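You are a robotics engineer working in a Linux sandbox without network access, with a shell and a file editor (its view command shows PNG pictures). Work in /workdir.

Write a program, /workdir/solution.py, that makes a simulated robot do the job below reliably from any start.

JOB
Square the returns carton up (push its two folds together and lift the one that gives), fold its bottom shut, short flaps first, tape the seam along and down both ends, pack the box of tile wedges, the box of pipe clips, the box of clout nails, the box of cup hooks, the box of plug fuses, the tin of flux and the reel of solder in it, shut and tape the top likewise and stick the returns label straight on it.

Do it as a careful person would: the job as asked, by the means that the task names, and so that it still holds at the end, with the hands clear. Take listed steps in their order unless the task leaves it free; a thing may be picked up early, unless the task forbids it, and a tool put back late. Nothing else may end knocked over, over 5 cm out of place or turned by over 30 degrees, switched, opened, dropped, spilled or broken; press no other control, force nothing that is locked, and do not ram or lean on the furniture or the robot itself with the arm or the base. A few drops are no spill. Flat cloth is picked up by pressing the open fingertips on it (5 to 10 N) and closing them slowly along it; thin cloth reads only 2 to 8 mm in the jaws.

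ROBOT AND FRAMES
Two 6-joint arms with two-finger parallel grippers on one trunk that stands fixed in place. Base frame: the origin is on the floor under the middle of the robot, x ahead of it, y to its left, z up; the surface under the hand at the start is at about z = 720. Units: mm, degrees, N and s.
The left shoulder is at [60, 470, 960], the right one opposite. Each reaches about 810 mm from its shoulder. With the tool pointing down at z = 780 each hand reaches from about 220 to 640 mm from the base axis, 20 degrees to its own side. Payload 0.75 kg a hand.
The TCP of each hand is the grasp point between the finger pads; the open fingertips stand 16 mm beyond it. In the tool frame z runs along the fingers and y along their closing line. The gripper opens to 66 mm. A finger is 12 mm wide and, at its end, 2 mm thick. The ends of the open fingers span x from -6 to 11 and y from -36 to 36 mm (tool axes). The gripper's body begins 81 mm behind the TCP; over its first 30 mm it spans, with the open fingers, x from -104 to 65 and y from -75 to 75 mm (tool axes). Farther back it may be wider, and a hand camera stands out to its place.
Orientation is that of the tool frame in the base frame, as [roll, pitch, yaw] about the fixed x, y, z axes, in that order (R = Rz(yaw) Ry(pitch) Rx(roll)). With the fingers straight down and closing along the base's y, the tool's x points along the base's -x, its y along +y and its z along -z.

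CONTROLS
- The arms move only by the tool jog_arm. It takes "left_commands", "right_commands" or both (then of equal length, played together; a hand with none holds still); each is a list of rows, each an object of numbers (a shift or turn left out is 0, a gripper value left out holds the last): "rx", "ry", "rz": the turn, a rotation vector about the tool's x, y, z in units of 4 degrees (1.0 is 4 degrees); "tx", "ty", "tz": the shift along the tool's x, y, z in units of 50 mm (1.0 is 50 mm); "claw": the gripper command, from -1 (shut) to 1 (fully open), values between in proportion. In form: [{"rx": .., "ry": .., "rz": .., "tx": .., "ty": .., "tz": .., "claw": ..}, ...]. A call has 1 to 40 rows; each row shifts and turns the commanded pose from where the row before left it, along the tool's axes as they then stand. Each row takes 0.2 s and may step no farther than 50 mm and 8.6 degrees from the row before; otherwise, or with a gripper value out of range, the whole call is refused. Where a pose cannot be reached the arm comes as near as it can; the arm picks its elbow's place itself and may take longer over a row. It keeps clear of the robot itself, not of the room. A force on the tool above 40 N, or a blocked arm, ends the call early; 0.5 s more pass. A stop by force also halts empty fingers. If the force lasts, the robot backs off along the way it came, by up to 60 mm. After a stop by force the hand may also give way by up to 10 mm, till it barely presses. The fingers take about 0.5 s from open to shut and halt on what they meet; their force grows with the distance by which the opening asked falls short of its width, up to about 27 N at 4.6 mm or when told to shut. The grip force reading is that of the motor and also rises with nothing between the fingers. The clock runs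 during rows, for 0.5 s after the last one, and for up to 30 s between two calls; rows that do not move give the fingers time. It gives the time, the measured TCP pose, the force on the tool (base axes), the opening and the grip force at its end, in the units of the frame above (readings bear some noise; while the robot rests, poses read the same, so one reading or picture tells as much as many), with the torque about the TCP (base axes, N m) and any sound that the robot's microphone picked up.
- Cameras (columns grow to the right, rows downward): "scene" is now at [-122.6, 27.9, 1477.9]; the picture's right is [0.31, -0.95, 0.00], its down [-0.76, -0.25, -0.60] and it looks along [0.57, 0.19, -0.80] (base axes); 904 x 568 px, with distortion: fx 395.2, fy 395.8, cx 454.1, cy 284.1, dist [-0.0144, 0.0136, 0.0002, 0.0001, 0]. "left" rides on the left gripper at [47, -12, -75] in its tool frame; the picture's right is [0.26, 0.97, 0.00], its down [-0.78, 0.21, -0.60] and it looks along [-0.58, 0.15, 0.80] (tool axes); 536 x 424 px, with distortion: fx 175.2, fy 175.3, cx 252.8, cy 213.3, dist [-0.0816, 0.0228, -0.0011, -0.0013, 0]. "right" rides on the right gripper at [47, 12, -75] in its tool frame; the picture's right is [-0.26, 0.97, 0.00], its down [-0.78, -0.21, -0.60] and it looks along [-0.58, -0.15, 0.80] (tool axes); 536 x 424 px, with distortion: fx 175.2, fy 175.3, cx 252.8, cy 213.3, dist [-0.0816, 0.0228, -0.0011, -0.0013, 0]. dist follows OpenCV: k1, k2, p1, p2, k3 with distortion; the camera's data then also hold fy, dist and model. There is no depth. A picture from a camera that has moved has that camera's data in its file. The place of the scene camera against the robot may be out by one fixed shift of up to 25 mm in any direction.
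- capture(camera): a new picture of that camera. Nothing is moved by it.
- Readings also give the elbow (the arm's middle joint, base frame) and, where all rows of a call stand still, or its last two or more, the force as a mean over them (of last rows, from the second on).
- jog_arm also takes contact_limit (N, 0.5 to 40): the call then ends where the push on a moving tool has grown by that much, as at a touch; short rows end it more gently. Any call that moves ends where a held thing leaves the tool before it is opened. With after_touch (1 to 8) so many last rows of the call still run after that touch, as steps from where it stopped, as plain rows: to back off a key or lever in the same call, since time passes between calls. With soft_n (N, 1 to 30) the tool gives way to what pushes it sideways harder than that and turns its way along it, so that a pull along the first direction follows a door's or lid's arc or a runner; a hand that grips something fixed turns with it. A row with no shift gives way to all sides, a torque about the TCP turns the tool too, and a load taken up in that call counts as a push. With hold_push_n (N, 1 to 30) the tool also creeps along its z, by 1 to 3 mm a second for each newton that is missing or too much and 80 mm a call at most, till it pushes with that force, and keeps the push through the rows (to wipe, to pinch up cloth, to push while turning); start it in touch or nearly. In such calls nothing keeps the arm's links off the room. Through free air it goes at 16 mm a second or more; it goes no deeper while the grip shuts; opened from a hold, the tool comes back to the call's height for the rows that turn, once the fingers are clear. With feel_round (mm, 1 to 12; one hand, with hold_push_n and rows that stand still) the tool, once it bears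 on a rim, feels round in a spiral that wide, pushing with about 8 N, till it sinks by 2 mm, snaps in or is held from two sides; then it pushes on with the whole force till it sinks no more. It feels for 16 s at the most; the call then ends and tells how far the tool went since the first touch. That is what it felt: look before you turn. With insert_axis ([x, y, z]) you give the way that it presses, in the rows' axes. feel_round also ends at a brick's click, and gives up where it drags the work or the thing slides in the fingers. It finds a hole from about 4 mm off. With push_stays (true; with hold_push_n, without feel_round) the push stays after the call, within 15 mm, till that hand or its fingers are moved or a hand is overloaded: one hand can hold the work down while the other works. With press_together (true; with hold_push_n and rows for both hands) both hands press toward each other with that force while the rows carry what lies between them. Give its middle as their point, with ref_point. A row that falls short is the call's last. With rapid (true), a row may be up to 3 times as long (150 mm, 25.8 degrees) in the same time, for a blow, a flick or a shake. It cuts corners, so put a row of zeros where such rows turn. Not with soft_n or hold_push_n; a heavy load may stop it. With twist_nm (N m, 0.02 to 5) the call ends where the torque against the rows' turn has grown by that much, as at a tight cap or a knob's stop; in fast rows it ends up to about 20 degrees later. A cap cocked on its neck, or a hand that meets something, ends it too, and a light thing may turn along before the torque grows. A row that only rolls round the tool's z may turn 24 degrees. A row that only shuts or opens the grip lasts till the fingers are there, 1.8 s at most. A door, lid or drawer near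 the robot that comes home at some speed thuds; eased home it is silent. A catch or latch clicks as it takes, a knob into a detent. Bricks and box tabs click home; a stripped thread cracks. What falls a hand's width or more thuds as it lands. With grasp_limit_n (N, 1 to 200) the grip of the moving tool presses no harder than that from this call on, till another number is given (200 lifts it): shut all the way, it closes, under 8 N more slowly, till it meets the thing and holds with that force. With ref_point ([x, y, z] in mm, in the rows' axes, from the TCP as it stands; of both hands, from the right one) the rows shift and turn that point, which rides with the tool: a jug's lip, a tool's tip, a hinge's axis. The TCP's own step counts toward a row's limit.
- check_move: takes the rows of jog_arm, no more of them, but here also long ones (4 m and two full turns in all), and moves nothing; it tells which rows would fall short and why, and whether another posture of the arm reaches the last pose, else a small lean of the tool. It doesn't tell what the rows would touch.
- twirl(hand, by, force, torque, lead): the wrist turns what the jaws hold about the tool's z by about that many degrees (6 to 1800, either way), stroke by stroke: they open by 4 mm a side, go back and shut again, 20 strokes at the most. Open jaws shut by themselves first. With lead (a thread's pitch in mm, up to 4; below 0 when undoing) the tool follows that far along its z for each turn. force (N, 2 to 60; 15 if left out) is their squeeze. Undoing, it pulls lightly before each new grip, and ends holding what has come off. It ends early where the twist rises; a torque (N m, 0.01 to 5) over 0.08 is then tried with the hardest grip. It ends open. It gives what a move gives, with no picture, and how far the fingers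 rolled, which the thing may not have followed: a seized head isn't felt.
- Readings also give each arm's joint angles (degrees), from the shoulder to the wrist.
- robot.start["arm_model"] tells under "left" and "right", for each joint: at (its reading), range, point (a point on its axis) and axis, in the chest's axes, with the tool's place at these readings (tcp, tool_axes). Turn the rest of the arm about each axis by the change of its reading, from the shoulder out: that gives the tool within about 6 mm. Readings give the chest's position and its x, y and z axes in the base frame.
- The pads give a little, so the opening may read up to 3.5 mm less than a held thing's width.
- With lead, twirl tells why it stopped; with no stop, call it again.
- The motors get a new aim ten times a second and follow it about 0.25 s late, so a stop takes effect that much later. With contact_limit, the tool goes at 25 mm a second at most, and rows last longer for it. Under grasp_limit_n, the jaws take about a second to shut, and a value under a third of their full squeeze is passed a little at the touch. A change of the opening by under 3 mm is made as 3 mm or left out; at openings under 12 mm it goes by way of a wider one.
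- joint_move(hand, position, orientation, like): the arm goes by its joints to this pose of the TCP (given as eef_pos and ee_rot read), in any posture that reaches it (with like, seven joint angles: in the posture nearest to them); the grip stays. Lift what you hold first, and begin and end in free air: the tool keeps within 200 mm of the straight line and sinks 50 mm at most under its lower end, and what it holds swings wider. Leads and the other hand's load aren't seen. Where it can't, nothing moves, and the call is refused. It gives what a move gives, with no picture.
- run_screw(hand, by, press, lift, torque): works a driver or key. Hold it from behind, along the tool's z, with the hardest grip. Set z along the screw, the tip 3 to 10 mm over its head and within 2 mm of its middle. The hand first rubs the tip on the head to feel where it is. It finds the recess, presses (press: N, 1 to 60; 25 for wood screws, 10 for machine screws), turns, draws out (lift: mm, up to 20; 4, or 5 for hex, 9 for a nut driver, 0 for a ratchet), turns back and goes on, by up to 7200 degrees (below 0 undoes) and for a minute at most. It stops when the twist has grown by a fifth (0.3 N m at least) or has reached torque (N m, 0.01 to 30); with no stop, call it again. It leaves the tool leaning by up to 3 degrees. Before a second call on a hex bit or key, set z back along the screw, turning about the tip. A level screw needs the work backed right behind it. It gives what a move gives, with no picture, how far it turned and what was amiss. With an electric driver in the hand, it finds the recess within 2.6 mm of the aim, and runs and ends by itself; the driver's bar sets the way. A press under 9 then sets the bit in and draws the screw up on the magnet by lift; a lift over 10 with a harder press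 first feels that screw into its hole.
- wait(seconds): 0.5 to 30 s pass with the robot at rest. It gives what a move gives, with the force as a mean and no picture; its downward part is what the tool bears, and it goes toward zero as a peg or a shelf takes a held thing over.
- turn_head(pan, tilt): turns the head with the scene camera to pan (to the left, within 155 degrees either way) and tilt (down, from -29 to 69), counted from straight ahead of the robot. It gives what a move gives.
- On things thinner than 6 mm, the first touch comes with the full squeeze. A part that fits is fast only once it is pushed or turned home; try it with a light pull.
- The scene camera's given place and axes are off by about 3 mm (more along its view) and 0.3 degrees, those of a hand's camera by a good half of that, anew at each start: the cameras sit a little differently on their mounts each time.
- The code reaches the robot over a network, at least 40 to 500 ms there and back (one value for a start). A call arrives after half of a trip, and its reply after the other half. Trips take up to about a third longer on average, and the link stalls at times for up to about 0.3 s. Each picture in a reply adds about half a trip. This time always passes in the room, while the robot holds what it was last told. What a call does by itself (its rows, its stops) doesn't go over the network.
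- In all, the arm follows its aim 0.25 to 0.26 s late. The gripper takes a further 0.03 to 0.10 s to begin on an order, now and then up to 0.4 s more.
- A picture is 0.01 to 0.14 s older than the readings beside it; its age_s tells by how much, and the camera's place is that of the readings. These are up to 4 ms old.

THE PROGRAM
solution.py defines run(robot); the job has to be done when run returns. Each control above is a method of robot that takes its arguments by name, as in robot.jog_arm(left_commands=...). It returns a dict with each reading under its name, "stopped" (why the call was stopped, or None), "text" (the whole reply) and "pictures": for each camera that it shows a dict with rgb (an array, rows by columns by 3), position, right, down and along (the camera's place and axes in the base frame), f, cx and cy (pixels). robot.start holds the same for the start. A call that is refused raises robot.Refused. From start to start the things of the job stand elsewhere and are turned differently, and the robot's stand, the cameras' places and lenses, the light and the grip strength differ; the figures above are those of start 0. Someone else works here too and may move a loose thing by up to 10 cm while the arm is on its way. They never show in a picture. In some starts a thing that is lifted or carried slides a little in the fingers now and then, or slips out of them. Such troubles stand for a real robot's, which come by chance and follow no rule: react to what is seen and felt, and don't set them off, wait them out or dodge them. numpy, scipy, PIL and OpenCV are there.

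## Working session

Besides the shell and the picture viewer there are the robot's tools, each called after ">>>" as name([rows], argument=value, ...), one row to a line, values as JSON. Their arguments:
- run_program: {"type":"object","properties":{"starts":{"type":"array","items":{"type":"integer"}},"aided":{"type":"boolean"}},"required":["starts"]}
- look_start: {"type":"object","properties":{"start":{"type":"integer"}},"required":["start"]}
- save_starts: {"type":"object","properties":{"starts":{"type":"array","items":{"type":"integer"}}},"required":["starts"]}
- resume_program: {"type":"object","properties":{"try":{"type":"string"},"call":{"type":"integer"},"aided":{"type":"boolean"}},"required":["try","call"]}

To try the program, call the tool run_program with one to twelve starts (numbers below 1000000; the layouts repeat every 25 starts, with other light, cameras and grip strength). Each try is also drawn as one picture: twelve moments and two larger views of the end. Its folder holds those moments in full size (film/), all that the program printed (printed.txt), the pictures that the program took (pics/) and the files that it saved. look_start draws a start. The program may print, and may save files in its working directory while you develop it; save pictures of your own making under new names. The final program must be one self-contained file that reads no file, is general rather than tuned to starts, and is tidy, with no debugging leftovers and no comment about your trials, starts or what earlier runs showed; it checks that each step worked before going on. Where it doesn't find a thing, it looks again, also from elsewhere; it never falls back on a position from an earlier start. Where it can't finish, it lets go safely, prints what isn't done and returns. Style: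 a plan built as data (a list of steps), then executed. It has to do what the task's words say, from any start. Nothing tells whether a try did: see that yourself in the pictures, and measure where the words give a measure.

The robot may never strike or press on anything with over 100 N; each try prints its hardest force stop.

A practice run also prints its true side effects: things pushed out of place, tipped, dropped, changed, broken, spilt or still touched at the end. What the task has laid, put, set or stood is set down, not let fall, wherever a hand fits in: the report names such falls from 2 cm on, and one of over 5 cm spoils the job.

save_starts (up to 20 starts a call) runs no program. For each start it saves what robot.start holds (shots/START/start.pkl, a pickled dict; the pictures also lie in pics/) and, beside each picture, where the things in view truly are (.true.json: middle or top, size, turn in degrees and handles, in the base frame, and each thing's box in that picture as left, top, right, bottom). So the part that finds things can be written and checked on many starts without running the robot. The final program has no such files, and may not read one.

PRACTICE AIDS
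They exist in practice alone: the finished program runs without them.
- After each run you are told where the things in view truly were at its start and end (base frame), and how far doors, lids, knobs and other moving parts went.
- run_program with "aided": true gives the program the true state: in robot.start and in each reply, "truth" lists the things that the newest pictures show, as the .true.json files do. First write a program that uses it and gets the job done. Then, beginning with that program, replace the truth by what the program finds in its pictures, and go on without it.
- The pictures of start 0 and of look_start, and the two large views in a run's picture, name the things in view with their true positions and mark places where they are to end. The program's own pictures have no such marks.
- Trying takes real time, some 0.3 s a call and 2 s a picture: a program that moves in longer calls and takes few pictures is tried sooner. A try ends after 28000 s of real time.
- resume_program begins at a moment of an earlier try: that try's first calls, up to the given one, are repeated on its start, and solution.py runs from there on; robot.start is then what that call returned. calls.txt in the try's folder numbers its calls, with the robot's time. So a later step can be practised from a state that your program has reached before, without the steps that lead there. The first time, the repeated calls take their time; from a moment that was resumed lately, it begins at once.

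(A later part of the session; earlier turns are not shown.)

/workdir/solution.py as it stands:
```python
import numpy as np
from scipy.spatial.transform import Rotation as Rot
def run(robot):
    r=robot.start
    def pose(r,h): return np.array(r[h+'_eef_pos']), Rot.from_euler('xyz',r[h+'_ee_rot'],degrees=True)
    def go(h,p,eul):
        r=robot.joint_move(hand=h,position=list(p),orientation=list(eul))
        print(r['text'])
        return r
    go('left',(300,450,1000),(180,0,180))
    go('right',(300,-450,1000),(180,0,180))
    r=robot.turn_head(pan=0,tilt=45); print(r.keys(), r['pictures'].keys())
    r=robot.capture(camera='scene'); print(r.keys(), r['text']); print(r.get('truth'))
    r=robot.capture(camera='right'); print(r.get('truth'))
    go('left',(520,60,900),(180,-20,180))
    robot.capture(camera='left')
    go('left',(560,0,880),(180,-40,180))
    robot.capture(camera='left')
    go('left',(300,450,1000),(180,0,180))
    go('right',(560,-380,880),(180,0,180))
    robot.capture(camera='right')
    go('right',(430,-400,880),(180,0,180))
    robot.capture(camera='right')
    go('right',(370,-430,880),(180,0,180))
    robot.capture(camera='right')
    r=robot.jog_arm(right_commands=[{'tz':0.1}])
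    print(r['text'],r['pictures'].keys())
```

>>> run_program(starts=[7], aided=true)

```text
start 7: the program crashed; ended at 6 s after 6 calls; force stops 0; side effects: none; picture: runs/003_start7/film.png
truly, at the start (base frame, mm): returns carton middle [390.0, -75.0, 722.0], turned -90.0 degrees; box of tile wedges middle [391.0, 173.0, 738.0], turned -16.0 degrees; returns carton inside top [345.0, -75.0, 808.0], turned -90.0 degrees; box of pipe clips middle [247.0, 144.0, 737.0], turned -10.0 degrees; box of clout nails middle [556.0, 247.0, 736.0], turned 45.0 degrees; box of cup hooks middle [244.0, 295.0, 734.0], turned -54.0 degrees; box of plug fuses middle [572.0, -89.0, 731.0], turned -177.0 degrees; tin of flux middle [621.0, 72.0, 737.0], turned -66.0 degrees; reel of solder middle [452.0, 312.0, 734.0], turned -78.0 degrees; returns label middle [615.0, -395.0, 795.0], turned -90.0 degrees; returns carton front bottom flap middle [296.0, -75.0, 722.0], turned to 0.0 degrees (shut 90.0, open 0.0); returns carton left bottom flap middle [300.0, -40.0, 729.0], turned to 0.0 degrees (shut 90.0, open 0.0); returns carton left wall middle [390.0, -40.0, 729.0], turned to 2.0 degrees (shut 90.0, open 0.0); returns carton back bottom flap middle [296.0, -245.0, 732.0], turned to 0.0 degrees (shut 90.0, open 0.0); returns carton back wall middle [390.0, -245.0, 732.0], turned to 178.0 degrees (shut 90.0, open 0.0); returns carton left top flap middle [480.0, -40.0, 729.0], turned to 0.0 degrees (shut 90.0, open 0.0)
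truly, at the end (base frame, mm): returns carton middle [390.0, -75.0, 722.0], turned -90.0 degrees; box of tile wedges middle [391.0, 173.0, 738.0], turned -16.0 degrees; returns carton inside top [345.0, -75.0, 808.0], turned -90.0 degrees; box of pipe clips middle [247.0, 144.0, 737.0], turned -10.0 degrees; box of clout nails middle [556.0, 247.0, 736.0], turned 45.0 degrees; box of cup hooks middle [244.0, 295.0, 734.0], turned -54.0 degrees; box of plug fuses middle [572.0, -89.0, 731.0], turned -177.0 degrees; tin of flux middle [621.0, 72.0, 737.0], turned -66.0 degrees; reel of solder middle [452.0, 312.0, 734.0], turned -78.0 degrees; returns label middle [615.0, -395.0, 795.0], turned -90.0 degrees; red tape gun middle [424.0, -523.0, 749.0], turned 5.0 degrees; returns carton right bottom flap middle [300.0, -280.0, 725.0], turned to -0.0 degrees (shut 90.0, open 0.0); returns carton back bottom flap middle [296.0, -245.0, 732.0], turned to 0.0 degrees (shut 90.0, open 0.0); returns carton back wall middle [390.0, -245.0, 732.0], turned to 178.0 degrees (shut 90.0, open 0.0); returns carton back top flap middle [484.0, -245.0, 732.0], turned to 0.0 degrees (shut 90.0, open 0.0); label feeder middle [641.0, -395.0, 757.0], turned -90.0 degrees
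truly, parts that move: returns carton front bottom flap turns from 90 (shut) to 0 (open) degrees: 0 at the start, 0 to 0 on the way, 0 at the end; returns carton left bottom flap turns from 90 (shut) to 0 (open) degrees: 0 at the start, 0 to 0 on the way, 0 at the end; returns carton left wall turns from 90 (shut) to 0 (open) degrees: 2 at the start, 2 to 2 on the way, 2 at the end; returns carton back bottom flap turns from 90 (shut) to 0 (open) degrees: 0 at the start, 0 to 0 on the way, 0 at the end; returns carton back wall turns from 90 (shut) to 0 (open) degrees: 178 at the start, 178 to 178 on the way, 178 at the end; returns carton left top flap turns from 90 (shut) to 0 (open) degrees: 0 at the start, 0 to 0 on the way, 0 at the end; returns carton back top flap turns from 90 (shut) to 0 (open) degrees: 0 at the start, 0 to 0 on the way, 0 at the end; returns carton right bottom flap turns from 90 (shut) to 0 (open) degrees: -0 at the start, -0 to -0 on the way, -0 at the end
'name': 'box of plug fuses', 'centre': [572.0, -89.0, 731.0], 'size': [60.0, 40.0, 22.0], 'yaw': -177.0, 'tilt': 0, 'foot_top_z': [720.0, 742.0]}, {'name': 'tin of flux', 'centre': [621.0, 72.0, 737.0], 'size': [52.0, 52.0, 34.0], 'yaw': -66.0, 'tilt': 0, 'foot_top_z': [720.0, 754.0]}, {'name': 'reel of solder', 'centre': [452.0, 312.0, 734.0], 'size': [52.0, 52.0, 28.0], 'yaw': -78.0, 'tilt': 0, 'foot_top_z': [720.0, 748.0]}, {'name': 'returns label', 'centre': [615.0, -395.0, 795.0], 'size': [76.0, 114.0, 0.0], 'yaw': -90.0, 'tilt': 0, 'foot_top_z': [794.0, 796.0]}, {'name': 'red tape gun', 'centre': [424.0, -523.0, 749.0], 'size': [307.0, 125.0, 58.0], 'yaw': 5.0, 'tilt': 0, 'foot_top_z': [720.0, 778.0], 'handles': [[332.0, -548.0, 749.0]]}, {'name': 'returns carton right bottom flap',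 'centre': [300.0, -280.0, 725.0], 'handles': [[265.0, -253.0, 724.0]], 'moves': 'turns', 'axis': [0.0, 1.0, -0.03], 'pivot': [343.0, -280.0, 725.0], 'now': -0.0, 'shut_open': [90.0, 0.0]}, {'name': 'returns carton back bottom flap', 'centre': [296.0, -245.0, 732.0], 'handles': [[261.0, -284.0, 732.0]], 'moves': 'turns', 'axis': [0.0, -1.0, 0.0], 'pivot': [339.0, -245.0, 732.0], 'now': 0.0, 'shut_open': [90.0, 0.0]}, {'name': 'returns carton back wall', 'centre': [390.0, -245.0, 732.0], 'moves': 'turns', 'axis': [-1.0, 0.0, 0.0], 'pivot': [390.0, -365.0, 730.0], 'now': 178.0, 'shut_open': [90.0, 0.0]}, {'name': 'returns carton back top flap', 'centre': [484.0, -245.0, 732.0], 'handles': [[519.0, -245.0, 732.0]], 'moves': 'turns', 'axis': [0.0, 1.0, 0.0], 'pivot': [441.0, -245.0, 732.0], 'now': 0.0, 'shut_open': [90.0, 0.0]}, {'name': 'label feeder', 'centre': [641.0, -395.0, 757.0], 'size': [120.0, 118.0, 75.0], 'yaw': -90.0, 'tilt': 0, 'foot_top_z': [720.0, 795.0]}]
Traceback (most recent call last):
  File "solution.py", line 15, in run
    go('left',(520,60,900),(180,-20,180))
    ~~^^^^^^^^^^^^^^^^^^^^^^^^^^^^^^^^^^^
  File "solution.py", line 7, in go
    r=robot.joint_move(hand=h,position=list(p),orientation=list(eul))
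Refused: it found no way there; nothing moved
```

```bash
cd /workdir; ls -R runs/003_start7 | head -60; cat runs/003_start7/calls.txt; grep -v "^\[{" runs/003_start7/printed.txt | cut -c1-400 | head -60
```

```text
runs/003_start7:
calls.txt
film
film.png
pics
printed.txt
solution.py

runs/003_start7/film:
00_0s.png
01_0s.png
02_0s.png
03_5s.png
04_5s.png
05_5s.png
06_5s.png
07_5s.png
08_5s.png
09_6s.png
10_6s.png
11_6s.png

runs/003_start7/pics:
000_left.json
000_left.png
000_right.json
000_right.png
000_scene.json
000_scene.png
004_scene.json
004_scene.png
005_right.json
005_right.png
1 1.7 s joint_move
2 3.6 s joint_move
3 4.8 s turn_head
4 5.0 s capture
5 5.4 s capture
t: 1.7
left_eef_pos: [300.1, 449.1, 996.4]
left_ee_rot: [-179.9, -1.1, -180.0]
left_contact_force: [3.1, 0.0, 1.1]
left_torque: [-0.05, 0.12, 0.05]
left_gripper_width: 66.0
left_grasp_force: 0.3
left_joint angles: [4.8, -20.3, 0.0, 123.0, 0.2, 78.4, 4.7]
left_elbow: [12.0, 473.9, 1261.9]
right_eef_pos: [327.9, -128.5, 1027.3]
right_ee_rot: [-179.4, -0.7, -179.8]
right_contact_force: [-1.1, -2.2, -1.4]
right_torque: [0.06, -0.13, -0.01]
right_gripper_width: 66.0
right_grasp_force: 0.0
right_joint angles: [51.8, 15.5, 0.0, 75.8, 0.3, 89.7, 51.6]
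right_elbow: [144.9, -362.0, 1232.9]
chest position: [0.2, 0.0, 959.9]
chest axes: [[1.0, 0.0001, 0.0], [-0.0001, 1.0, 0.0], [0.0, 0.0, 1.0]]
head pan, tilt: [-0.3, 45.6]
t: 3.6
left_eef_pos: [299.8, 449.2, 995.9]
left_ee_rot: [-179.9, -1.1, -180.0]
left_contact_force: [2.4, -0.2, 0.6]
left_torque: [0.0, 0.06, 0.01]
left_gripper_width: 66.0
left_grasp_force: 0.1
left_joint angles: [4.8, -20.3, 0.0, 123.1, 0.2, 78.3, 4.7]
left_elbow: [12.0, 473.9, 1261.9]
right_eef_pos: [300.2, -448.9, 996.1]
right_ee_rot: [-179.9, -1.1, -179.9]
right_contact_force: [2.9, 0.0, 0.8]
right_torque: [0.05, 0.1, 0.0]
right_gripper_width: 66.0
right_grasp_force: 0.0
right_joint angles: [5.1, -20.2, 0.0, 123.0, 0.0, 78.3, 4.9]
right_elbow: [13.0, -474.1, 1261.9]
chest position: [0.2, 0.0, 959.9]
chest axes: [[1.0, -0.0001, 0.0], [0.0001, 1.0, 0.0], [0.0, 0.0, 1.0]]
head pan, tilt: [-0.3, 45.6]
dict_keys(['stopped', 'text', 't', 'left_eef_pos', 'left_ee_rot', 'left_contact_force', 'left_torque', 'left_gripper_width', 'left_grasp_force', 'left_joint angles', 'left_elbow', 'right_eef_pos', 'right_ee_rot', 'right_contact_force', 'right_torque', 'right_gripper_width', 'right_grasp_force', 'right_joint angles', 'right_elbow', 'chest position', 'chest axes', 'head pan, tilt', 'truth', 'picture
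dict_keys(['stopped', 'text', 'taken', 'truth', 'pictures']) taken
Traceback (most recent call last):
  File "solution.py", line 15, in run
    go('left',(520,60,900),(180,-20,180))
    ~~^^^^^^^^^^^^^^^^^^^^^^^^^^^^^^^^^^^
  File "solution.py", line 7, in go
    r=robot.joint_move(hand=h,position=list(p),orientation=list(eul))
Refused: it found no way there; nothing moved
```

View /workdir/runs/003_start7/film.png

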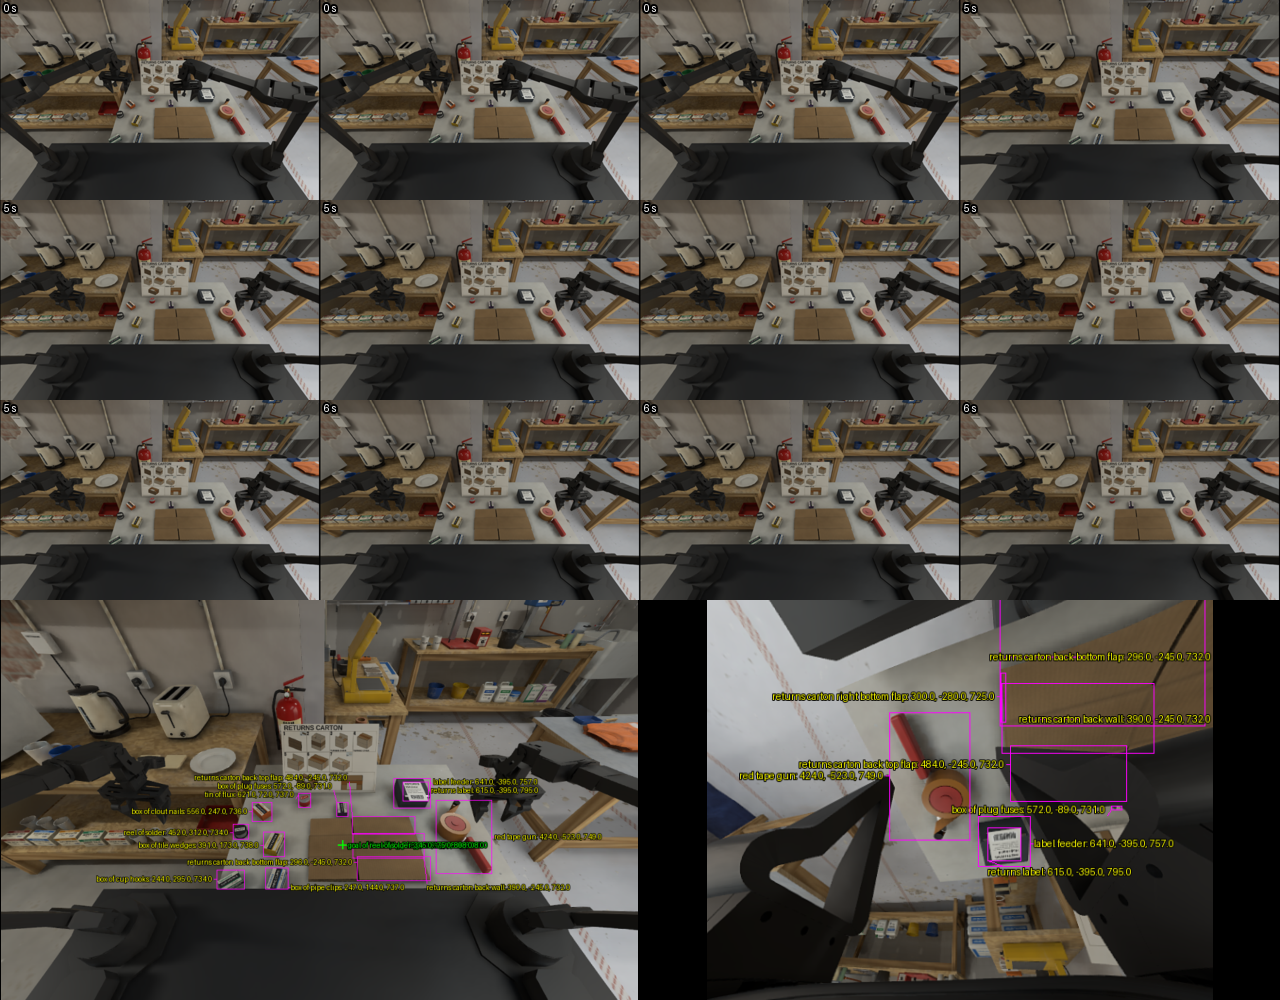

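```bash
cd /workdir; mkdir -p src; cat > src/kin.py <<'EOF'
import numpy as np
from scipy.spatial.transform import Rotation as Rot
def Rx(a): return Rot.from_euler('x',a,degrees=True).as_matrix()
def Ry(a): return Rot.from_euler('y',a,degrees=True).as_matrix()
def Rz(a): return Rot.from_euler('z',a,degrees=True).as_matrix()
def V(*a): return np.array(a,float)
def unit(v): v=np.asarray(v,float); return v/np.linalg.norm(v)
SH={'left':V(60,470,960),'right':V(60,-470,960)}
SG={'left':-1,'right':1}
UP_L=np.hypot(300,60); UP_A=np.degrees(np.arctan2(60,300)); FO_L=300.; HA_L=199.7
LIM=np.array([[-175,175],[-104,70],[2,178],[-175,175],[-105,126],[-175,175]],float)
def fk(h,q):
    s=SG[h]; A=Rz(s*q[0])
    el=SH[h]+A@Ry(q[1]+UP_A)@V(0,0,UP_L)
    F=A@Ry(q[1]+q[2]); w=el+F[:,2]*FO_L
    R=F@Rz(s*q[3])@Ry(q[4])@Rz(s*q[5])
    return w+R[:,2]*HA_L,R,el,w
def ik(h,p,R):
    """both wrist postures (elbow up); list of (q, margin)"""
    s=SG[h]; w=np.asarray(p,float)-R[:,2]*HA_L-SH[h]
    d=np.linalg.norm(w)
    if d>UP_L+FO_L-0.5: return []
    yaw=np.degrees(np.arctan2(w[1],w[0])); el=np.degrees(np.arctan2(np.hypot(w[0],w[1]),w[2]))
    a=np.degrees(np.arccos((UP_L**2+d*d-FO_L**2)/(2*UP_L*d)))
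    b=np.degrees(np.arccos((FO_L**2+d*d-UP_L**2)/(2*FO_L*d)))
    q2=el-a-UP_A; q3=el+b-q2
    W=(Rz(yaw)@Ry(el+b)).T@R
    out=[]
    for sg in (1,-1):
        q5=sg*np.degrees(np.arccos(np.clip(W[2,2],-1,1)))
        q4=np.degrees(np.arctan2(sg*W[1,2],sg*W[0,2])); q6=np.degrees(np.arctan2(sg*W[2,1],-sg*W[2,0]))
        q=V(s*yaw,q2,q3,s*q4,q5,s*q6)
        out.append((q,float(np.min(np.minimum(q-LIM[:,0],LIM[:,1]-q)))))
    return out
def frame(z,y=None,x=None):
    z=unit(z)
    if y is not None:
        y=unit(np.asarray(y,float)-z*np.dot(y,z)); x=np.cross(y,z)
    else:
        x=unit(np.asarray(x,float)-z*np.dot(x,z)); y=np.cross(z,x)
    return np.column_stack([x,y,z])
DOWN=frame((0,0,-1),(0,1,0))
EOF
cat > src/mot0.py <<'EOF'
import pickle
class Bot:
    def __init__(s,robot):
        s.r=robot; s.last=robot.start; s.cmd={}; s.claw={'left':1,'right':1}; s.n=0; s.log=open('log.txt','w')
        for h in SH: s.cmd[h]=s.pose(h)
    def pose(s,h): return V(*s.last[h+'_eef_pos']),Rot.from_euler('xyz',s.last[h+'_ee_rot'],degrees=True).as_matrix()
    def q(s,h): a=s.last[h+'_joint angles']; return V(*a[:2],*a[3:])
    def say(s,*a): print(*a,file=s.log,flush=True)
    def call(s,name,**k):
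        s.n+=1
        r=getattr(s.r,name)(**k)
        if 'left_eef_pos' in r: s.last=r
        return r
    def show(s,tag,hs=('left','right')):
        for h in hs:
            p,R=s.pose(h); c,C=s.cmd[h]
            s.say(s.n,tag,h[0],'p',p.round(1),'err',(p-c).round(1),Rot.from_matrix(R@C.T).as_rotvec(degrees=True).round(1),'F',s.last[h+'_contact_force'],'w',s.last[h+'_gripper_width'],'q',s.q(h).round(0),s.last['stopped'] or '')
    def jm(s,h,p,R,flip=0):
        q=ik(h,p,R)[flip][0]
        r=s.call('joint_move',hand=h,position=[float(v) for v in p],orientation=Rot.from_matrix(R).as_euler('xyz',degrees=True).tolist(),like=[*map(float,q[:2]),0,*map(float,q[2:])])
        s.cmd[h]=(V(*p),R); s.show('jm',[h]); return r
    def rows(s,h,p,R,n,claw=None):
        c,C=s.cmd[h]; rv=Rot.from_matrix(C.T@R).as_rotvec(degrees=True)/n; out=[]
        for i in range(n):
            t=C.T@(V(*p)-c)/n
            row=dict(zip(('tx','ty','tz','rx','ry','rz'),[*(t/50).tolist(),*(rv/4).tolist()]))
            if claw is not None: row['claw']=claw
            out.append(row); C=C@Rot.from_rotvec(rv,degrees=True).as_matrix()
        s.cmd[h]=(V(*p),R); return out
    def go(s,h,p,R=None,step=25,claw=None,**k):
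        c,C=s.cmd[h]; R=C if R is None else R
        n=int(max(1,np.ceil(np.linalg.norm(V(*p)-c)/step),np.ceil(np.degrees(Rot.from_matrix(C.T@R).magnitude())/8)))
        r=s.call('jog_arm',**{h+'_commands':s.rows(h,p,R,n,claw)},**k); s.show('go',[h]); return r
    def cap(s,c):
        r=s.call('capture',camera=c); s.say(s.n,'cap',c); return r
EOF
cat > src/e1.py <<'EOF'
def run(robot):
    b=Bot(robot)
    b.jm('left',(300,450,1000),DOWN); b.jm('right',(300,-450,1000),DOWN)
    for i in range(3): r=b.go('right',(300,-450,1000))
    b.say(r['text'],r['pictures'].keys())
    b.go('right',(400,-450,1000)); b.go('right',(400,-450,900)); b.go('right',(400,-450,900)); 
    b.go('right',(560,-400,880)); b.cap('right')
    b.go('right',(480,-420,850),Rz(-90)@DOWN); b.cap('right')
    b.go('right',(480,-530,850),Rz(0)@DOWN); b.cap('right')
    b.go('right',(370,-530,850),Rz(0)@DOWN); b.cap('right')
    b.go('right',(480,-400,900),Rz(-90)@DOWN)
    b.go('right',(480,-420,800),Rz(-90)@Ry(-35)@DOWN); b.cap('right')
    b.go('right',(480,-420,900),Rz(-90)@Ry(-35)@DOWN)
    b.go('right',(300,-450,1000),DOWN)
    b.jm('left',(600,60,900),Ry(-40)@DOWN); b.cap('left')
    b.go('left',(640,30,860),Ry(-45)@DOWN); b.cap('left')
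    b.go('left',(640,120,860),Ry(-45)@DOWN); b.cap('left')
    b.go('left',(640,-60,860),Rz(-20)@Ry(-50)@DOWN); b.cap('left')
EOF
cat src/kin.py src/mot0.py src/e1.py > solution.py
python3 - <<'EOF'
exec(open('src/kin.py').read())
print(fk('left',[31.97, 13.83, 90.1, -0.02, 76.92, 31.75])[:2])
for p,R in [((600,60,900),Ry(-40)@DOWN),((640,30,860),Ry(-45)@DOWN),((640,-60,860),Rz(-20)@Ry(-50)@DOWN)]: print(ik('left',p,R))
EOF
```

```text
(array([414.79530276, 248.63755113, 965.06136477]), array([[-0.99991517,  0.00397144, -0.01240466],
       [ 0.0038706 ,  0.99995935,  0.00814306],
       [ 0.0124365 ,  0.00809436, -0.9998899 ]]))
[(array([ 44.88596341,  55.90675311,  38.96845863, -32.04850182,
        58.74294586,  55.33966481]), 14.09324688705675), (array([  44.88596341,   55.90675311,   38.96845863,  147.95149818,
        -58.74294586, -124.66033519]), 14.09324688705675)]
[]
[]
```

>>> run_program(starts=[7])

```text
start 7: the program ran to its end; ended at 40 s after 29 calls; force stops 1, the hardest at 40 N; side effects: none; picture: runs/004_start7/film.png
truly, at the start (base frame, mm): returns carton middle [390.0, -75.0, 722.0], turned -90.0 degrees; box of tile wedges middle [391.0, 173.0, 738.0], turned -16.0 degrees; returns carton inside top [345.0, -75.0, 808.0], turned -90.0 degrees; box of pipe clips middle [247.0, 144.0, 737.0], turned -10.0 degrees; box of clout nails middle [556.0, 247.0, 736.0], turned 45.0 degrees; box of cup hooks middle [244.0, 295.0, 734.0], turned -54.0 degrees; box of plug fuses middle [572.0, -89.0, 731.0], turned -177.0 degrees; tin of flux middle [621.0, 72.0, 737.0], turned -66.0 degrees; reel of solder middle [452.0, 312.0, 734.0], turned -78.0 degrees; returns label middle [615.0, -395.0, 795.0], turned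 -90.0 degrees; returns carton front bottom flap middle [296.0, -75.0, 722.0], turned to 0.0 degrees (shut 90.0, open 0.0); returns carton left bottom flap middle [300.0, -40.0, 729.0], turned to 0.0 degrees (shut 90.0, open 0.0); returns carton left wall middle [390.0, -40.0, 729.0], turned to 2.0 degrees (shut 90.0, open 0.0); returns carton back bottom flap middle [296.0, -245.0, 732.0], turned to 0.0 degrees (shut 90.0, open 0.0); returns carton back wall middle [390.0, -245.0, 732.0], turned to 178.0 degrees (shut 90.0, open 0.0); returns carton left top flap middle [480.0, -40.0, 729.0], turned to 0.0 degrees (shut 90.0, open 0.0)
truly, at the end (base frame, mm): box of tile wedges middle [391.0, 173.0, 738.0], turned -16.0 degrees; returns carton inside top [345.0, -75.0, 808.0], turned -90.0 degrees; box of pipe clips middle [247.0, 144.0, 737.0], turned -10.0 degrees; box of clout nails middle [556.0, 247.0, 736.0], turned 45.0 degrees; box of cup hooks middle [244.0, 295.0, 734.0], turned -54.0 degrees; box of plug fuses middle [572.0, -89.0, 731.0], turned -177.0 degrees; tin of flux middle [581.0, 46.0, 746.0], turned 1.0 degrees; reel of solder middle [452.0, 312.0, 734.0], turned -78.0 degrees; returns label middle [615.0, -395.0, 795.0], turned -90.0 degrees; returns carton left top flap middle [480.0, -40.0, 729.0], turned to 0.0 degrees (shut 90.0, open 0.0); returns carton front top flap middle [484.0, -75.0, 722.0], turned to 0.0 degrees (shut 90.0, open 0.0); carton leaflet middle [779.0, -40.0, 853.0], turned -90.0 degrees; returns carton left wall middle [390.0, -40.0, 729.0], turned to 2.0 degrees (shut 90.0, open 0.0); red tape gun middle [424.0, -523.0, 749.0], turned 5.0 degrees; returns carton left bottom flap middle [300.0, -40.0, 729.0], turned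 to 0.0 degrees (shut 90.0, open 0.0); returns carton right bottom flap middle [300.0, -280.0, 725.0], turned to -0.0 degrees (shut 90.0, open 0.0)
truly, parts that move: returns carton front bottom flap turns from 90 (shut) to 0 (open) degrees: 0 at the start, 0 to 0 on the way, 0 at the end; returns carton left bottom flap turns from 90 (shut) to 0 (open) degrees: 0 at the start, 0 to 0 on the way, 0 at the end; returns carton left wall turns from 90 (shut) to 0 (open) degrees: 2 at the start, 2 to 2 on the way, 2 at the end; returns carton back bottom flap turns from 90 (shut) to 0 (open) degrees: 0 at the start, 0 to 0 on the way, 0 at the end; returns carton back wall turns from 90 (shut) to 0 (open) degrees: 178 at the start, 178 to 178 on the way, 178 at the end; returns carton left top flap turns from 90 (shut) to 0 (open) degrees: 0 at the start, 0 to 0 on the way, 0 at the end; returns carton back top flap turns from 90 (shut) to 0 (open) degrees: 0 at the start, 0 to 0 on the way, 0 at the end; returns carton front top flap turns from 90 (shut) to 0 (open) degrees: 0 at the start, 0 to 0 on the way, 0 at the end
```

```bash
cd /workdir; ls runs/004_start7 runs/004_start7/pics | grep -v json | tr '\n' ' '; cat runs/004_start7/log.txt | cut -c1-220
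cat > w/mont.py <<'EOF'
import sys,cv2,numpy as np,glob,os
# usage: mont.py out cols scale files...
out,cols,sc=sys.argv[1],int(sys.argv[2]),float(sys.argv[3]); fs=sys.argv[4:]
ims=[]
for f in fs:
    crop=None
    if ':' in f: f,c=f.split(':'); crop=list(map(int,c.split(',')))
    for g in sorted(glob.glob(f)):
        im=cv2.imread(g)
        if crop: im=im[crop[1]:crop[3],crop[0]:crop[2]]
        im=cv2.resize(im,None,fx=sc,fy=sc,interpolation=cv2.INTER_CUBIC if sc>1 else cv2.INTER_AREA)
        cv2.putText(im,os.path.basename(g)[:-4],(4,16),0,0.5,(0,255,255),1); ims.append(im)
H=max(i.shape[0] for i in ims); W=max(i.shape[1] for i in ims)
ims=[cv2.copyMakeBorder(i,0,H-i.shape[0],0,W-i.shape[1],0) for i in ims]
while len(ims)%cols: ims.append(ims[0]*0)
cv2.imwrite(out,np.vstack([np.hstack(ims[i:i+cols]) for i in range(0,len(ims),cols)]))
EOF
python3 w/mont.py w/m.jpg 3 1.2 'runs/004_start7/pics/0[012][1-9]_*.png' 'runs/004_start7/pics/0[12]0_*.png'
```

```text
runs/004_start7: calls.txt film film.png log.txt pics printed.txt solution.py  runs/004_start7/pics: 000_left.png 000_right.png 000_scene.png 012_right.png 014_right.png 017_right.png 019_right.png 023_right.png 028_left.png 030_left.png 033_left.png 035_left.png 1 jm l p [300.2 449.2 996.3] err [ 0.2 -0.8 -3.7] [-0.   1.1  0.1] F [3.1, -0.1, 1.1] w 66.0 q [  5. -20. 123.   0.  78.   5.] 
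2 jm r p [ 300.2 -448.9  996.1] err [ 0.2  1.1 -3.9] [-0.1  1.1  0.1] F [2.9, 0.0, 0.8] w 66.0 q [  5. -20. 123.   0.  78.   5.] 
3 go r p [ 299.7 -449.1  995.9] err [-0.3  0.9 -4.1] [-0.1  1.1  0.1] F [3.2, 0.6, 1.5] w 66.0 q [  5. -20. 123.   0.  78.   5.] 
4 go r p [ 299.5 -449.3  995.6] err [-0.5  0.7 -4.4] [-0.1  1.1  0.1] F [2.9, 0.9, 1.2] w 66.0 q [  5. -20. 123.   0.  78.   5.] 
5 go r p [ 299.4 -449.3  995.6] err [-0.6  0.7 -4.4] [-0.1  1.1  0.1] F [3.3, 0.1, 1.4] w 66.0 q [  5. -20. 123.   0.  78.   5.] 
t: 6.4
left_eef_pos: [299.1, 449.4, 995.8]
left_ee_rot: [180.0, -1.2, -179.9]
left_contact_force: [2.5, -0.1, 0.2]
left_mean force: [2.54, -0.48, 0.66]
left_torque: [-0.02, 0.07, 0.0]
left_gripper_width: 66.0
left_grasp_force: 0.1
left_joint angles: [4.9, -20.3, 0.0, 123.1, 0.1, 78.4, 4.9]
left_elbow: [12.0, 473.9, 1261.9]
right_eef_pos: [299.4, -449.3, 995.6]
right_ee_rot: [-179.9, -1.1, -179.9]
right_contact_force: [3.3, 0.1, 1.4]
right_mean force: [3.08, 0.56, 0.77]
right_torque: [-0.02, 0.09, 0.02]
right_gripper_width: 66.0
right_grasp_force: 0.0
right_joint angles: [5.0, -20.3, 0.0, 123.1, 0.0, 78.3, 4.9]
right_elbow: [11.9, -474.0, 1262.0]
right joints allow a turn about the tool's z of: [170.0, -180.0]
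chest position: [0.2, 0.0, 959.9]
chest axes: [[1.0, 0.0, 0.0], [0.0, 1.0, 0.0], [0.0, 0.0, 1.0]]
head pan, tilt: [-0.3, 45.6] dict_keys([])
6 go r p [ 397.  -449.9  993. ] err [-3.   0.1 -7. ] [-0.1  0.8  0.1] F [-3.3, -0.5, -0.6] w 66.0 q [  3.  -2. 106.   0.  78.   3.] 
7 go r p [ 399.6 -450.5  897.9] err [-0.4 -0.5 -2.1] [-0.   0.4  0.1] F [-0.6, -0.1, 1.3] w 66.0 q [  3.   5. 116.   0.  59.   3.] 
8 go r p [ 399.4 -450.4  897.3] err [-0.6 -0.4 -2.7] [-0.   0.4  0.1] F [0.0, -0.3, 1.8] w 66.0 q [  3.   5. 116.   0.  59.   3.] 
9 go r p [ 553.9 -399.7  872.3] err [-6.1  0.3 -7.7] [-0.2  1.   0.1] F [-4.5, -1.3, 0.0] w 66.0 q [ 8. 35. 75.  0. 71.  8.] 
10 cap right
11 go r p [ 476.1 -419.9  836.4] err [ -3.9   0.1 -13.6] [-0.3  1.9  0.5] F [5.9, 0.7, -1.9] w 66.0 q [  7.  25. 100.   0.  57.  96.] 
12 cap right
13 go r p [ 473.1 -530.2  838.7] err [ -6.9  -0.2 -11.3] [ 0.3  1.6 -0.1] F [-1.2, -0.2, 0.2] w 66.0 q [ -8.  24. 101.   0.  57.  -8.] 
14 cap right
15 go r p [ 367.8 -527.3  840.9] err [-2.2  2.7 -9.1] [ 0.3  1.3 -0. ] F [3.3, 0.3, -1.7] w 66.0 q [-11.   8. 126.   0.  48. -11.] 
16 cap right
17 go r p [ 476.1 -402.2  894.1] err [-3.9 -2.2 -5.9] [-0.   0.7  0.2] F [-3.4, -0.8, 0.2] w 66.0 q [ 9. 19. 97.  0. 65. 99.] 
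18 go r p [ 475.  -421.2  793.3] err [-5.  -1.2 -6.7] [0.4 0.9 0.1] F [-3.0, -1.6, -0.6] w 66.0 q [ 21.  37.  96. -35.  66. 131.] 
19 cap right
20 go r p [ 476.7 -422.4  882.7] err [ -3.3  -2.4 -17.3] [-0.7  2.1 -0.1] F [-0.1, -0.6, -2.1] w 66.0 q [ 21.  28.  92. -33.  78. 123.] 
21 go r p [ 301.9 -450.9  996.8] err [ 1.9 -0.9 -3.2] [-0.2  0.5 -0.2] F [3.2, 0.6, 0.2] w 66.0 q [  5. -20. 123.  -0.  78.   5.] 
22 jm l p [595.6  62.  887.9] err [ -4.4   2.  -12.1] [ 0.9  1.5 -0. ] F [-5.1, 5.8, 0.5] w 66.0 q [ 45.  56.  40. -31.  59.  55.] 
23 cap left
24 go l p [622.7  42.3 914.7] err [-17.3  12.3  54.7] [-2.1  0.4 -0.2] F [-11.1, 12.5, 7.0] w 66.0 q [ 45.  66.  18. -32.  64.  52.] 
25 cap left
26 go l p [604.8  97.  767.5] err [-35.2 -23.  -92.5] [6.1 9.1 0.6] F [-4.0, 3.7, 2.1] w 66.0 q [ 42.  65.  45. -36.  51.  59.] stopped in row 4 (left hand): the force on the tool passed its limit at 40 N (the readings a
27 cap left
28 go l p [598.1  57.4 769.9] err [-41.9 117.4 -90.1] [ 7.6 12.1 16.1] F [-9.1, 8.9, 3.5] w 66.0 q [ 45.  69.  36. -33.  53.  54.] 
29 cap left
```

View /workdir/w/m.jpg

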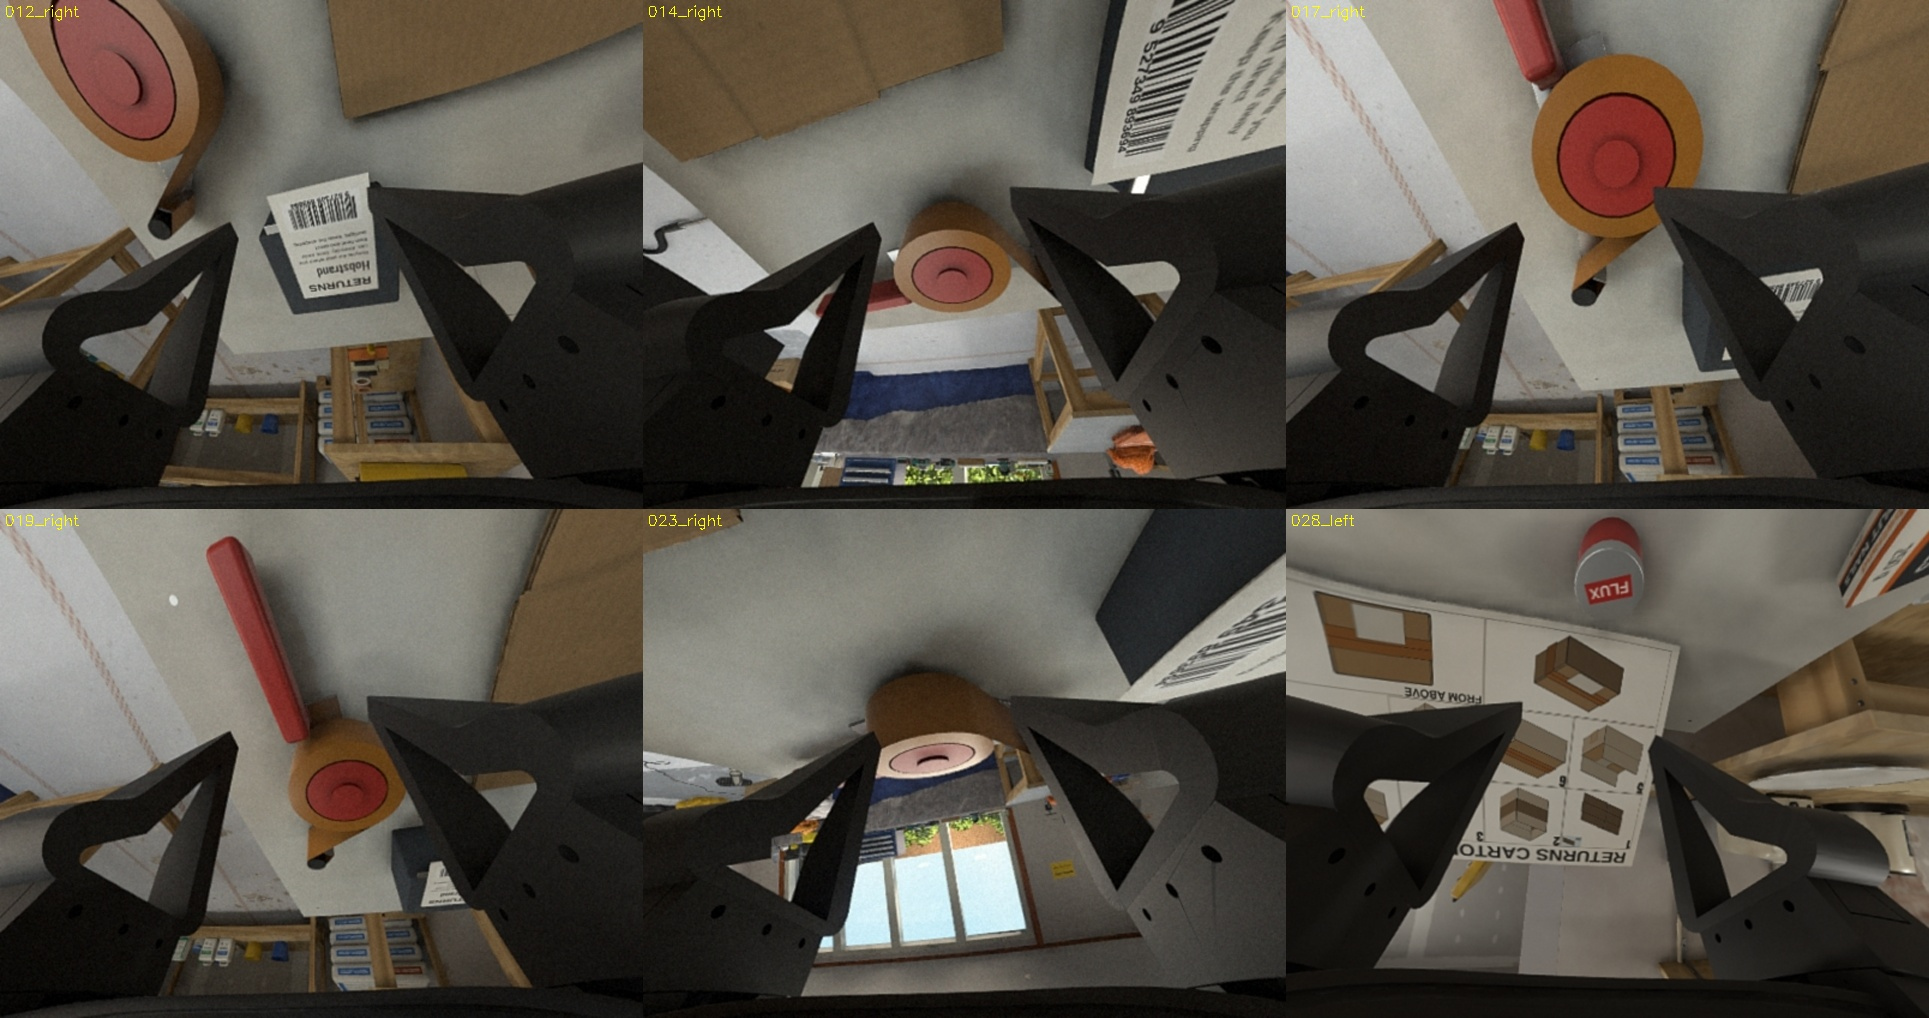

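```bash
cd /workdir; cat > src/e1.py <<'EOF'
def look(b,h,tgt,d,az,el,roll=0):
    # tool points at tgt from distance d; az = heading of the tool, el= pitch below the horizontal
    z=Rz(az)@V(np.cos(np.radians(el)),0,-np.sin(np.radians(el)))
    R=frame(z,Rz(az)@V(0,1,0))@Rz(roll)
    p=V(*tgt)-z*d
    sol=ik(h,p,R)
    if not sol or max(s[1] for s in sol)<1: b.say('no ik',tgt,az,el,sol); return
    try: b.jm(h,p,R,flip=0 if sol[0][1]>1 else 1); b.cap(h)
    except b.r.Refused as e: b.say('refused',e)
def run(robot):
    b=Bot(robot)
    b.jm('left',(300,450,1000),DOWN); b.jm('right',(300,-450,1000),DOWN)
    look(b,'left',(779,30,900),170,-20,10)
    look(b,'left',(779,60,900),110,-15,10)
    look(b,'left',(779,30,820),150,-20,25)
    b.jm('left',(300,450,1000),DOWN)
    look(b,'right',(779,-110,900),130,20,10)
    look(b,'right',(779,-90,800),120,25,35)
    b.jm('right',(300,-450,1000),DOWN)
    look(b,'right',(540,-540,750),70,0,90,0)
    look(b,'right',(530,-540,750),60,0,90,180)
    look(b,'right',(440,-540,750),70,0,90,90)
    look(b,'right',(520,-540,750),70,0,90,90)
    look(b,'right',(440,-520,750),70,0,90,-90)
    look(b,'right',(520,-520,750),70,0,90,-90)
    b.jm('right',(400,-600,950),DOWN)
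    look(b,'right',(480,-550,750),90,80,40,180)
    look(b,'right',(420,-550,750),90,80,30,180)
    look(b,'right',(520,-550,750),90,70,30,180)
EOF
cat src/kin.py src/mot0.py src/e1.py > solution.py
```

```text
(no output)
```

>>> run_program(starts=[7])

```text
start 7: the program ran to its end; ended at 47 s after 33 calls; force stops 0; side effects: none; picture: runs/005_start7/film.png
truly, at the start (base frame, mm): returns carton middle [390.0, -75.0, 722.0], turned -90.0 degrees; box of tile wedges middle [391.0, 173.0, 738.0], turned -16.0 degrees; returns carton inside top [345.0, -75.0, 808.0], turned -90.0 degrees; box of pipe clips middle [247.0, 144.0, 737.0], turned -10.0 degrees; box of clout nails middle [556.0, 247.0, 736.0], turned 45.0 degrees; box of cup hooks middle [244.0, 295.0, 734.0], turned -54.0 degrees; box of plug fuses middle [572.0, -89.0, 731.0], turned -177.0 degrees; tin of flux middle [621.0, 72.0, 737.0], turned -66.0 degrees; reel of solder middle [452.0, 312.0, 734.0], turned -78.0 degrees; returns label middle [615.0, -395.0, 795.0], turned -90.0 degrees; returns carton front bottom flap middle [296.0, -75.0, 722.0], turned to 0.0 degrees (shut 90.0, open 0.0); returns carton left bottom flap middle [300.0, -40.0, 729.0], turned to 0.0 degrees (shut 90.0, open 0.0); returns carton left wall middle [390.0, -40.0, 729.0], turned to 2.0 degrees (shut 90.0, open 0.0); returns carton back bottom flap middle [296.0, -245.0, 732.0], turned to 0.0 degrees (shut 90.0, open 0.0); returns carton back wall middle [390.0, -245.0, 732.0], turned to 178.0 degrees (shut 90.0, open 0.0); returns carton left top flap middle [480.0, -40.0, 729.0], turned to 0.0 degrees (shut 90.0, open 0.0)
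truly, at the end (base frame, mm): box of tile wedges middle [391.0, 173.0, 738.0], turned -16.0 degrees; returns carton inside top [345.0, -75.0, 808.0], turned -90.0 degrees; box of pipe clips middle [247.0, 144.0, 737.0], turned -10.0 degrees; box of clout nails middle [556.0, 247.0, 736.0], turned 45.0 degrees; box of cup hooks middle [244.0, 295.0, 734.0], turned -54.0 degrees; box of plug fuses middle [572.0, -89.0, 731.0], turned -177.0 degrees; tin of flux middle [621.0, 72.0, 737.0], turned -66.0 degrees; reel of solder middle [452.0, 312.0, 734.0], turned -78.0 degrees; returns label middle [615.0, -395.0, 795.0], turned -90.0 degrees; red tape gun middle [424.0, -523.0, 749.0], turned 5.0 degrees; label feeder middle [641.0, -395.0, 757.0], turned -90.0 degrees; returns carton right top flap middle [480.0, -280.0, 725.0], turned to -0.0 degrees (shut 90.0, open 0.0); returns carton right wall middle [390.0, -280.0, 725.0], turned to 2.0 degrees (shut 90.0, open 0.0); returns carton back top flap middle [484.0, -245.0, 732.0], turned to 0.0 degrees (shut 90.0, open 0.0); returns carton back wall middle [390.0, -245.0, 732.0], turned to 178.0 degrees (shut 90.0, open 0.0); returns carton right bottom flap middle [300.0, -280.0, 725.0], turned to -0.0 degrees (shut 90.0, open 0.0)
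truly, parts that move: returns carton front bottom flap turns from 90 (shut) to 0 (open) degrees: 0 at the start, 0 to 0 on the way, 0 at the end; returns carton left bottom flap turns from 90 (shut) to 0 (open) degrees: 0 at the start, 0 to 0 on the way, 0 at the end; returns carton left wall turns from 90 (shut) to 0 (open) degrees: 2 at the start, 2 to 2 on the way, 2 at the end; returns carton back bottom flap turns from 90 (shut) to 0 (open) degrees: 0 at the start, 0 to 0 on the way, 0 at the end; returns carton back wall turns from 90 (shut) to 0 (open) degrees: 178 at the start, 178 to 178 on the way, 178 at the end; returns carton left top flap turns from 90 (shut) to 0 (open) degrees: 0 at the start, 0 to 0 on the way, 0 at the end; returns carton back top flap turns from 90 (shut) to 0 (open) degrees: 0 at the start, 0 to 0 on the way, 0 at the end; returns carton front top flap turns from 90 (shut) to 0 (open) degrees: 0 at the start, 0 to 0 on the way, 0 at the end
```

```bash
cd /workdir; R=runs/005_start7; grep -v " jm " $R/log.txt | cut -c1-150| tr '\n' ';'; ls $R/pics | grep png | tr '\n' ' '; python3 - <<'EOF'
import cv2,glob,numpy as np
fs=sorted(glob.glob('/workdir/runs/005_start7/pics/*.png'))[3:8]
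ims=[cv2.resize(cv2.imread(f)[::-1,::-1][150:424,60:480],None,fx=1.55,fy=1.55,interpolation=cv2.INTER_CUBIC) for f in fs]; ims.append(ims[0]*0)
cv2.imwrite('/workdir/w/m.jpg',np.vstack([np.hstack(ims[:3]),np.hstack(ims[3:])]))
EOF
```

```text
4 cap left;6 cap left;8 cap left;11 cap right;13 cap right;16 cap right;18 cap right;20 cap right;22 cap right;24 cap right;26 cap right;29 cap right;31 cap right;33 cap right;000_left.png 000_right.png 000_scene.png 005_left.png 007_left.png 009_left.png 013_right.png 016_right.png 019_right.png 022_right.png 025_right.png 027_right.png 030_right.png 032_right.png 036_right.png 038_right.png 040_right.png 
```

View /workdir/w/m.jpg

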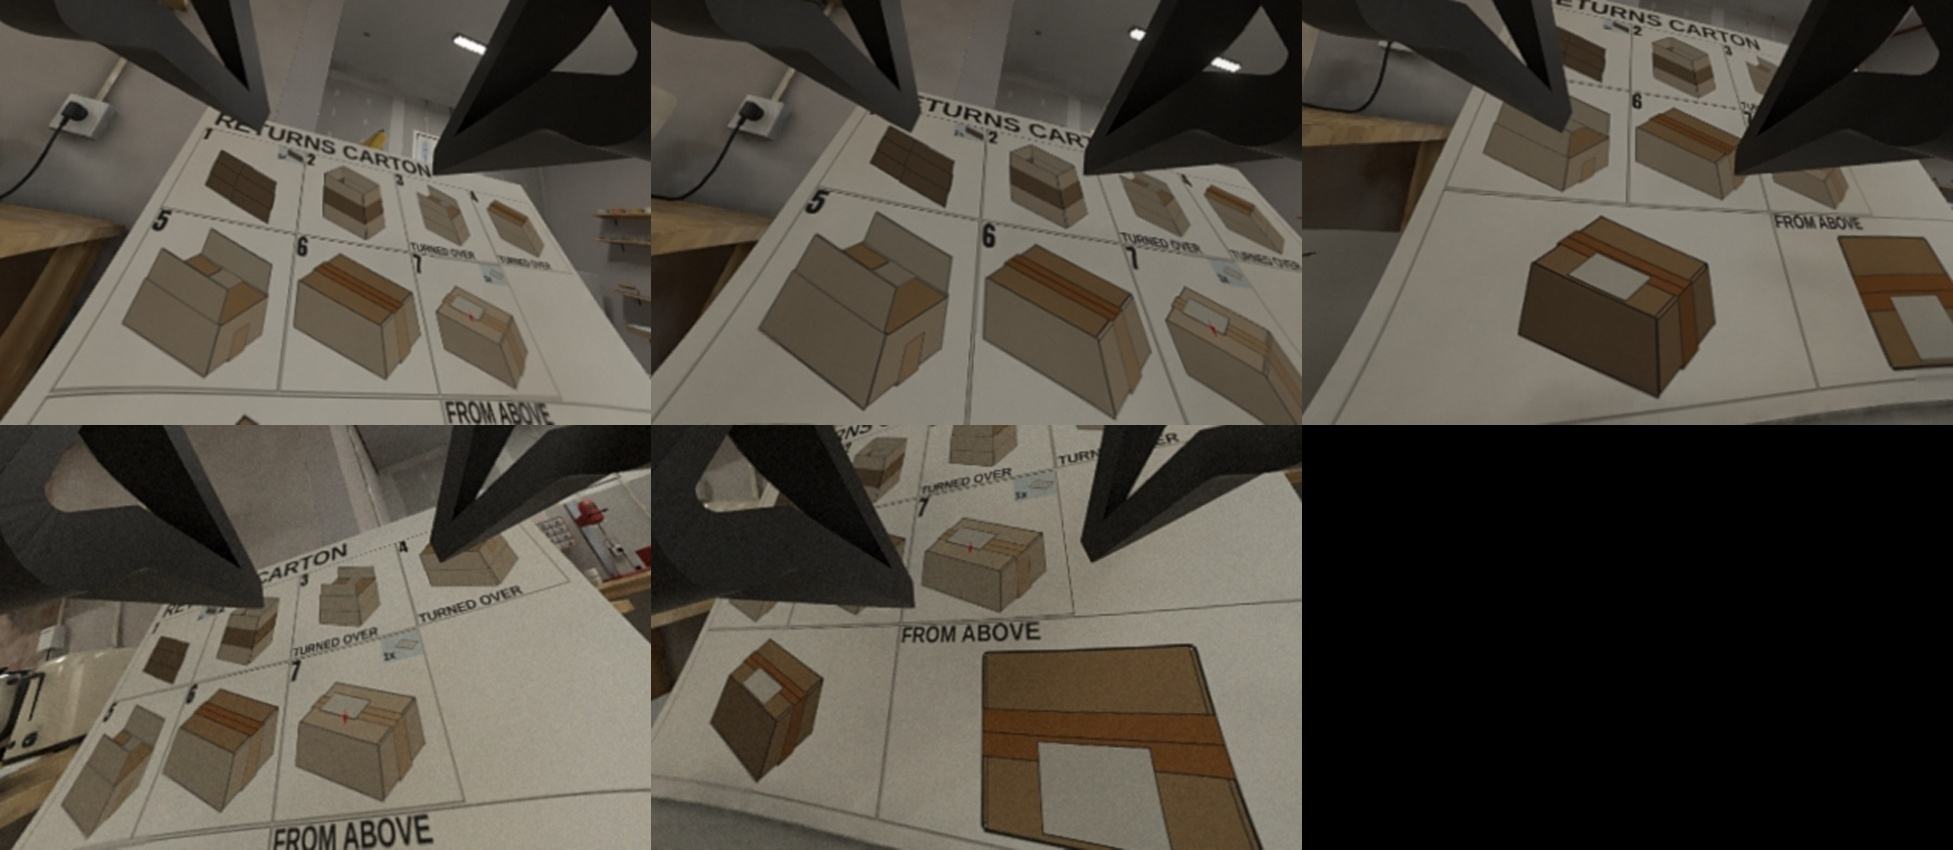

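```bash
cd /workdir; R=runs/005_start7; python3 w/mont.py w/m.jpg 3 1.5 $R/pics/0{19,22,25,27,30,32,36,38,40}_right.png:60,0,480,300
```

```text
(no output)
```

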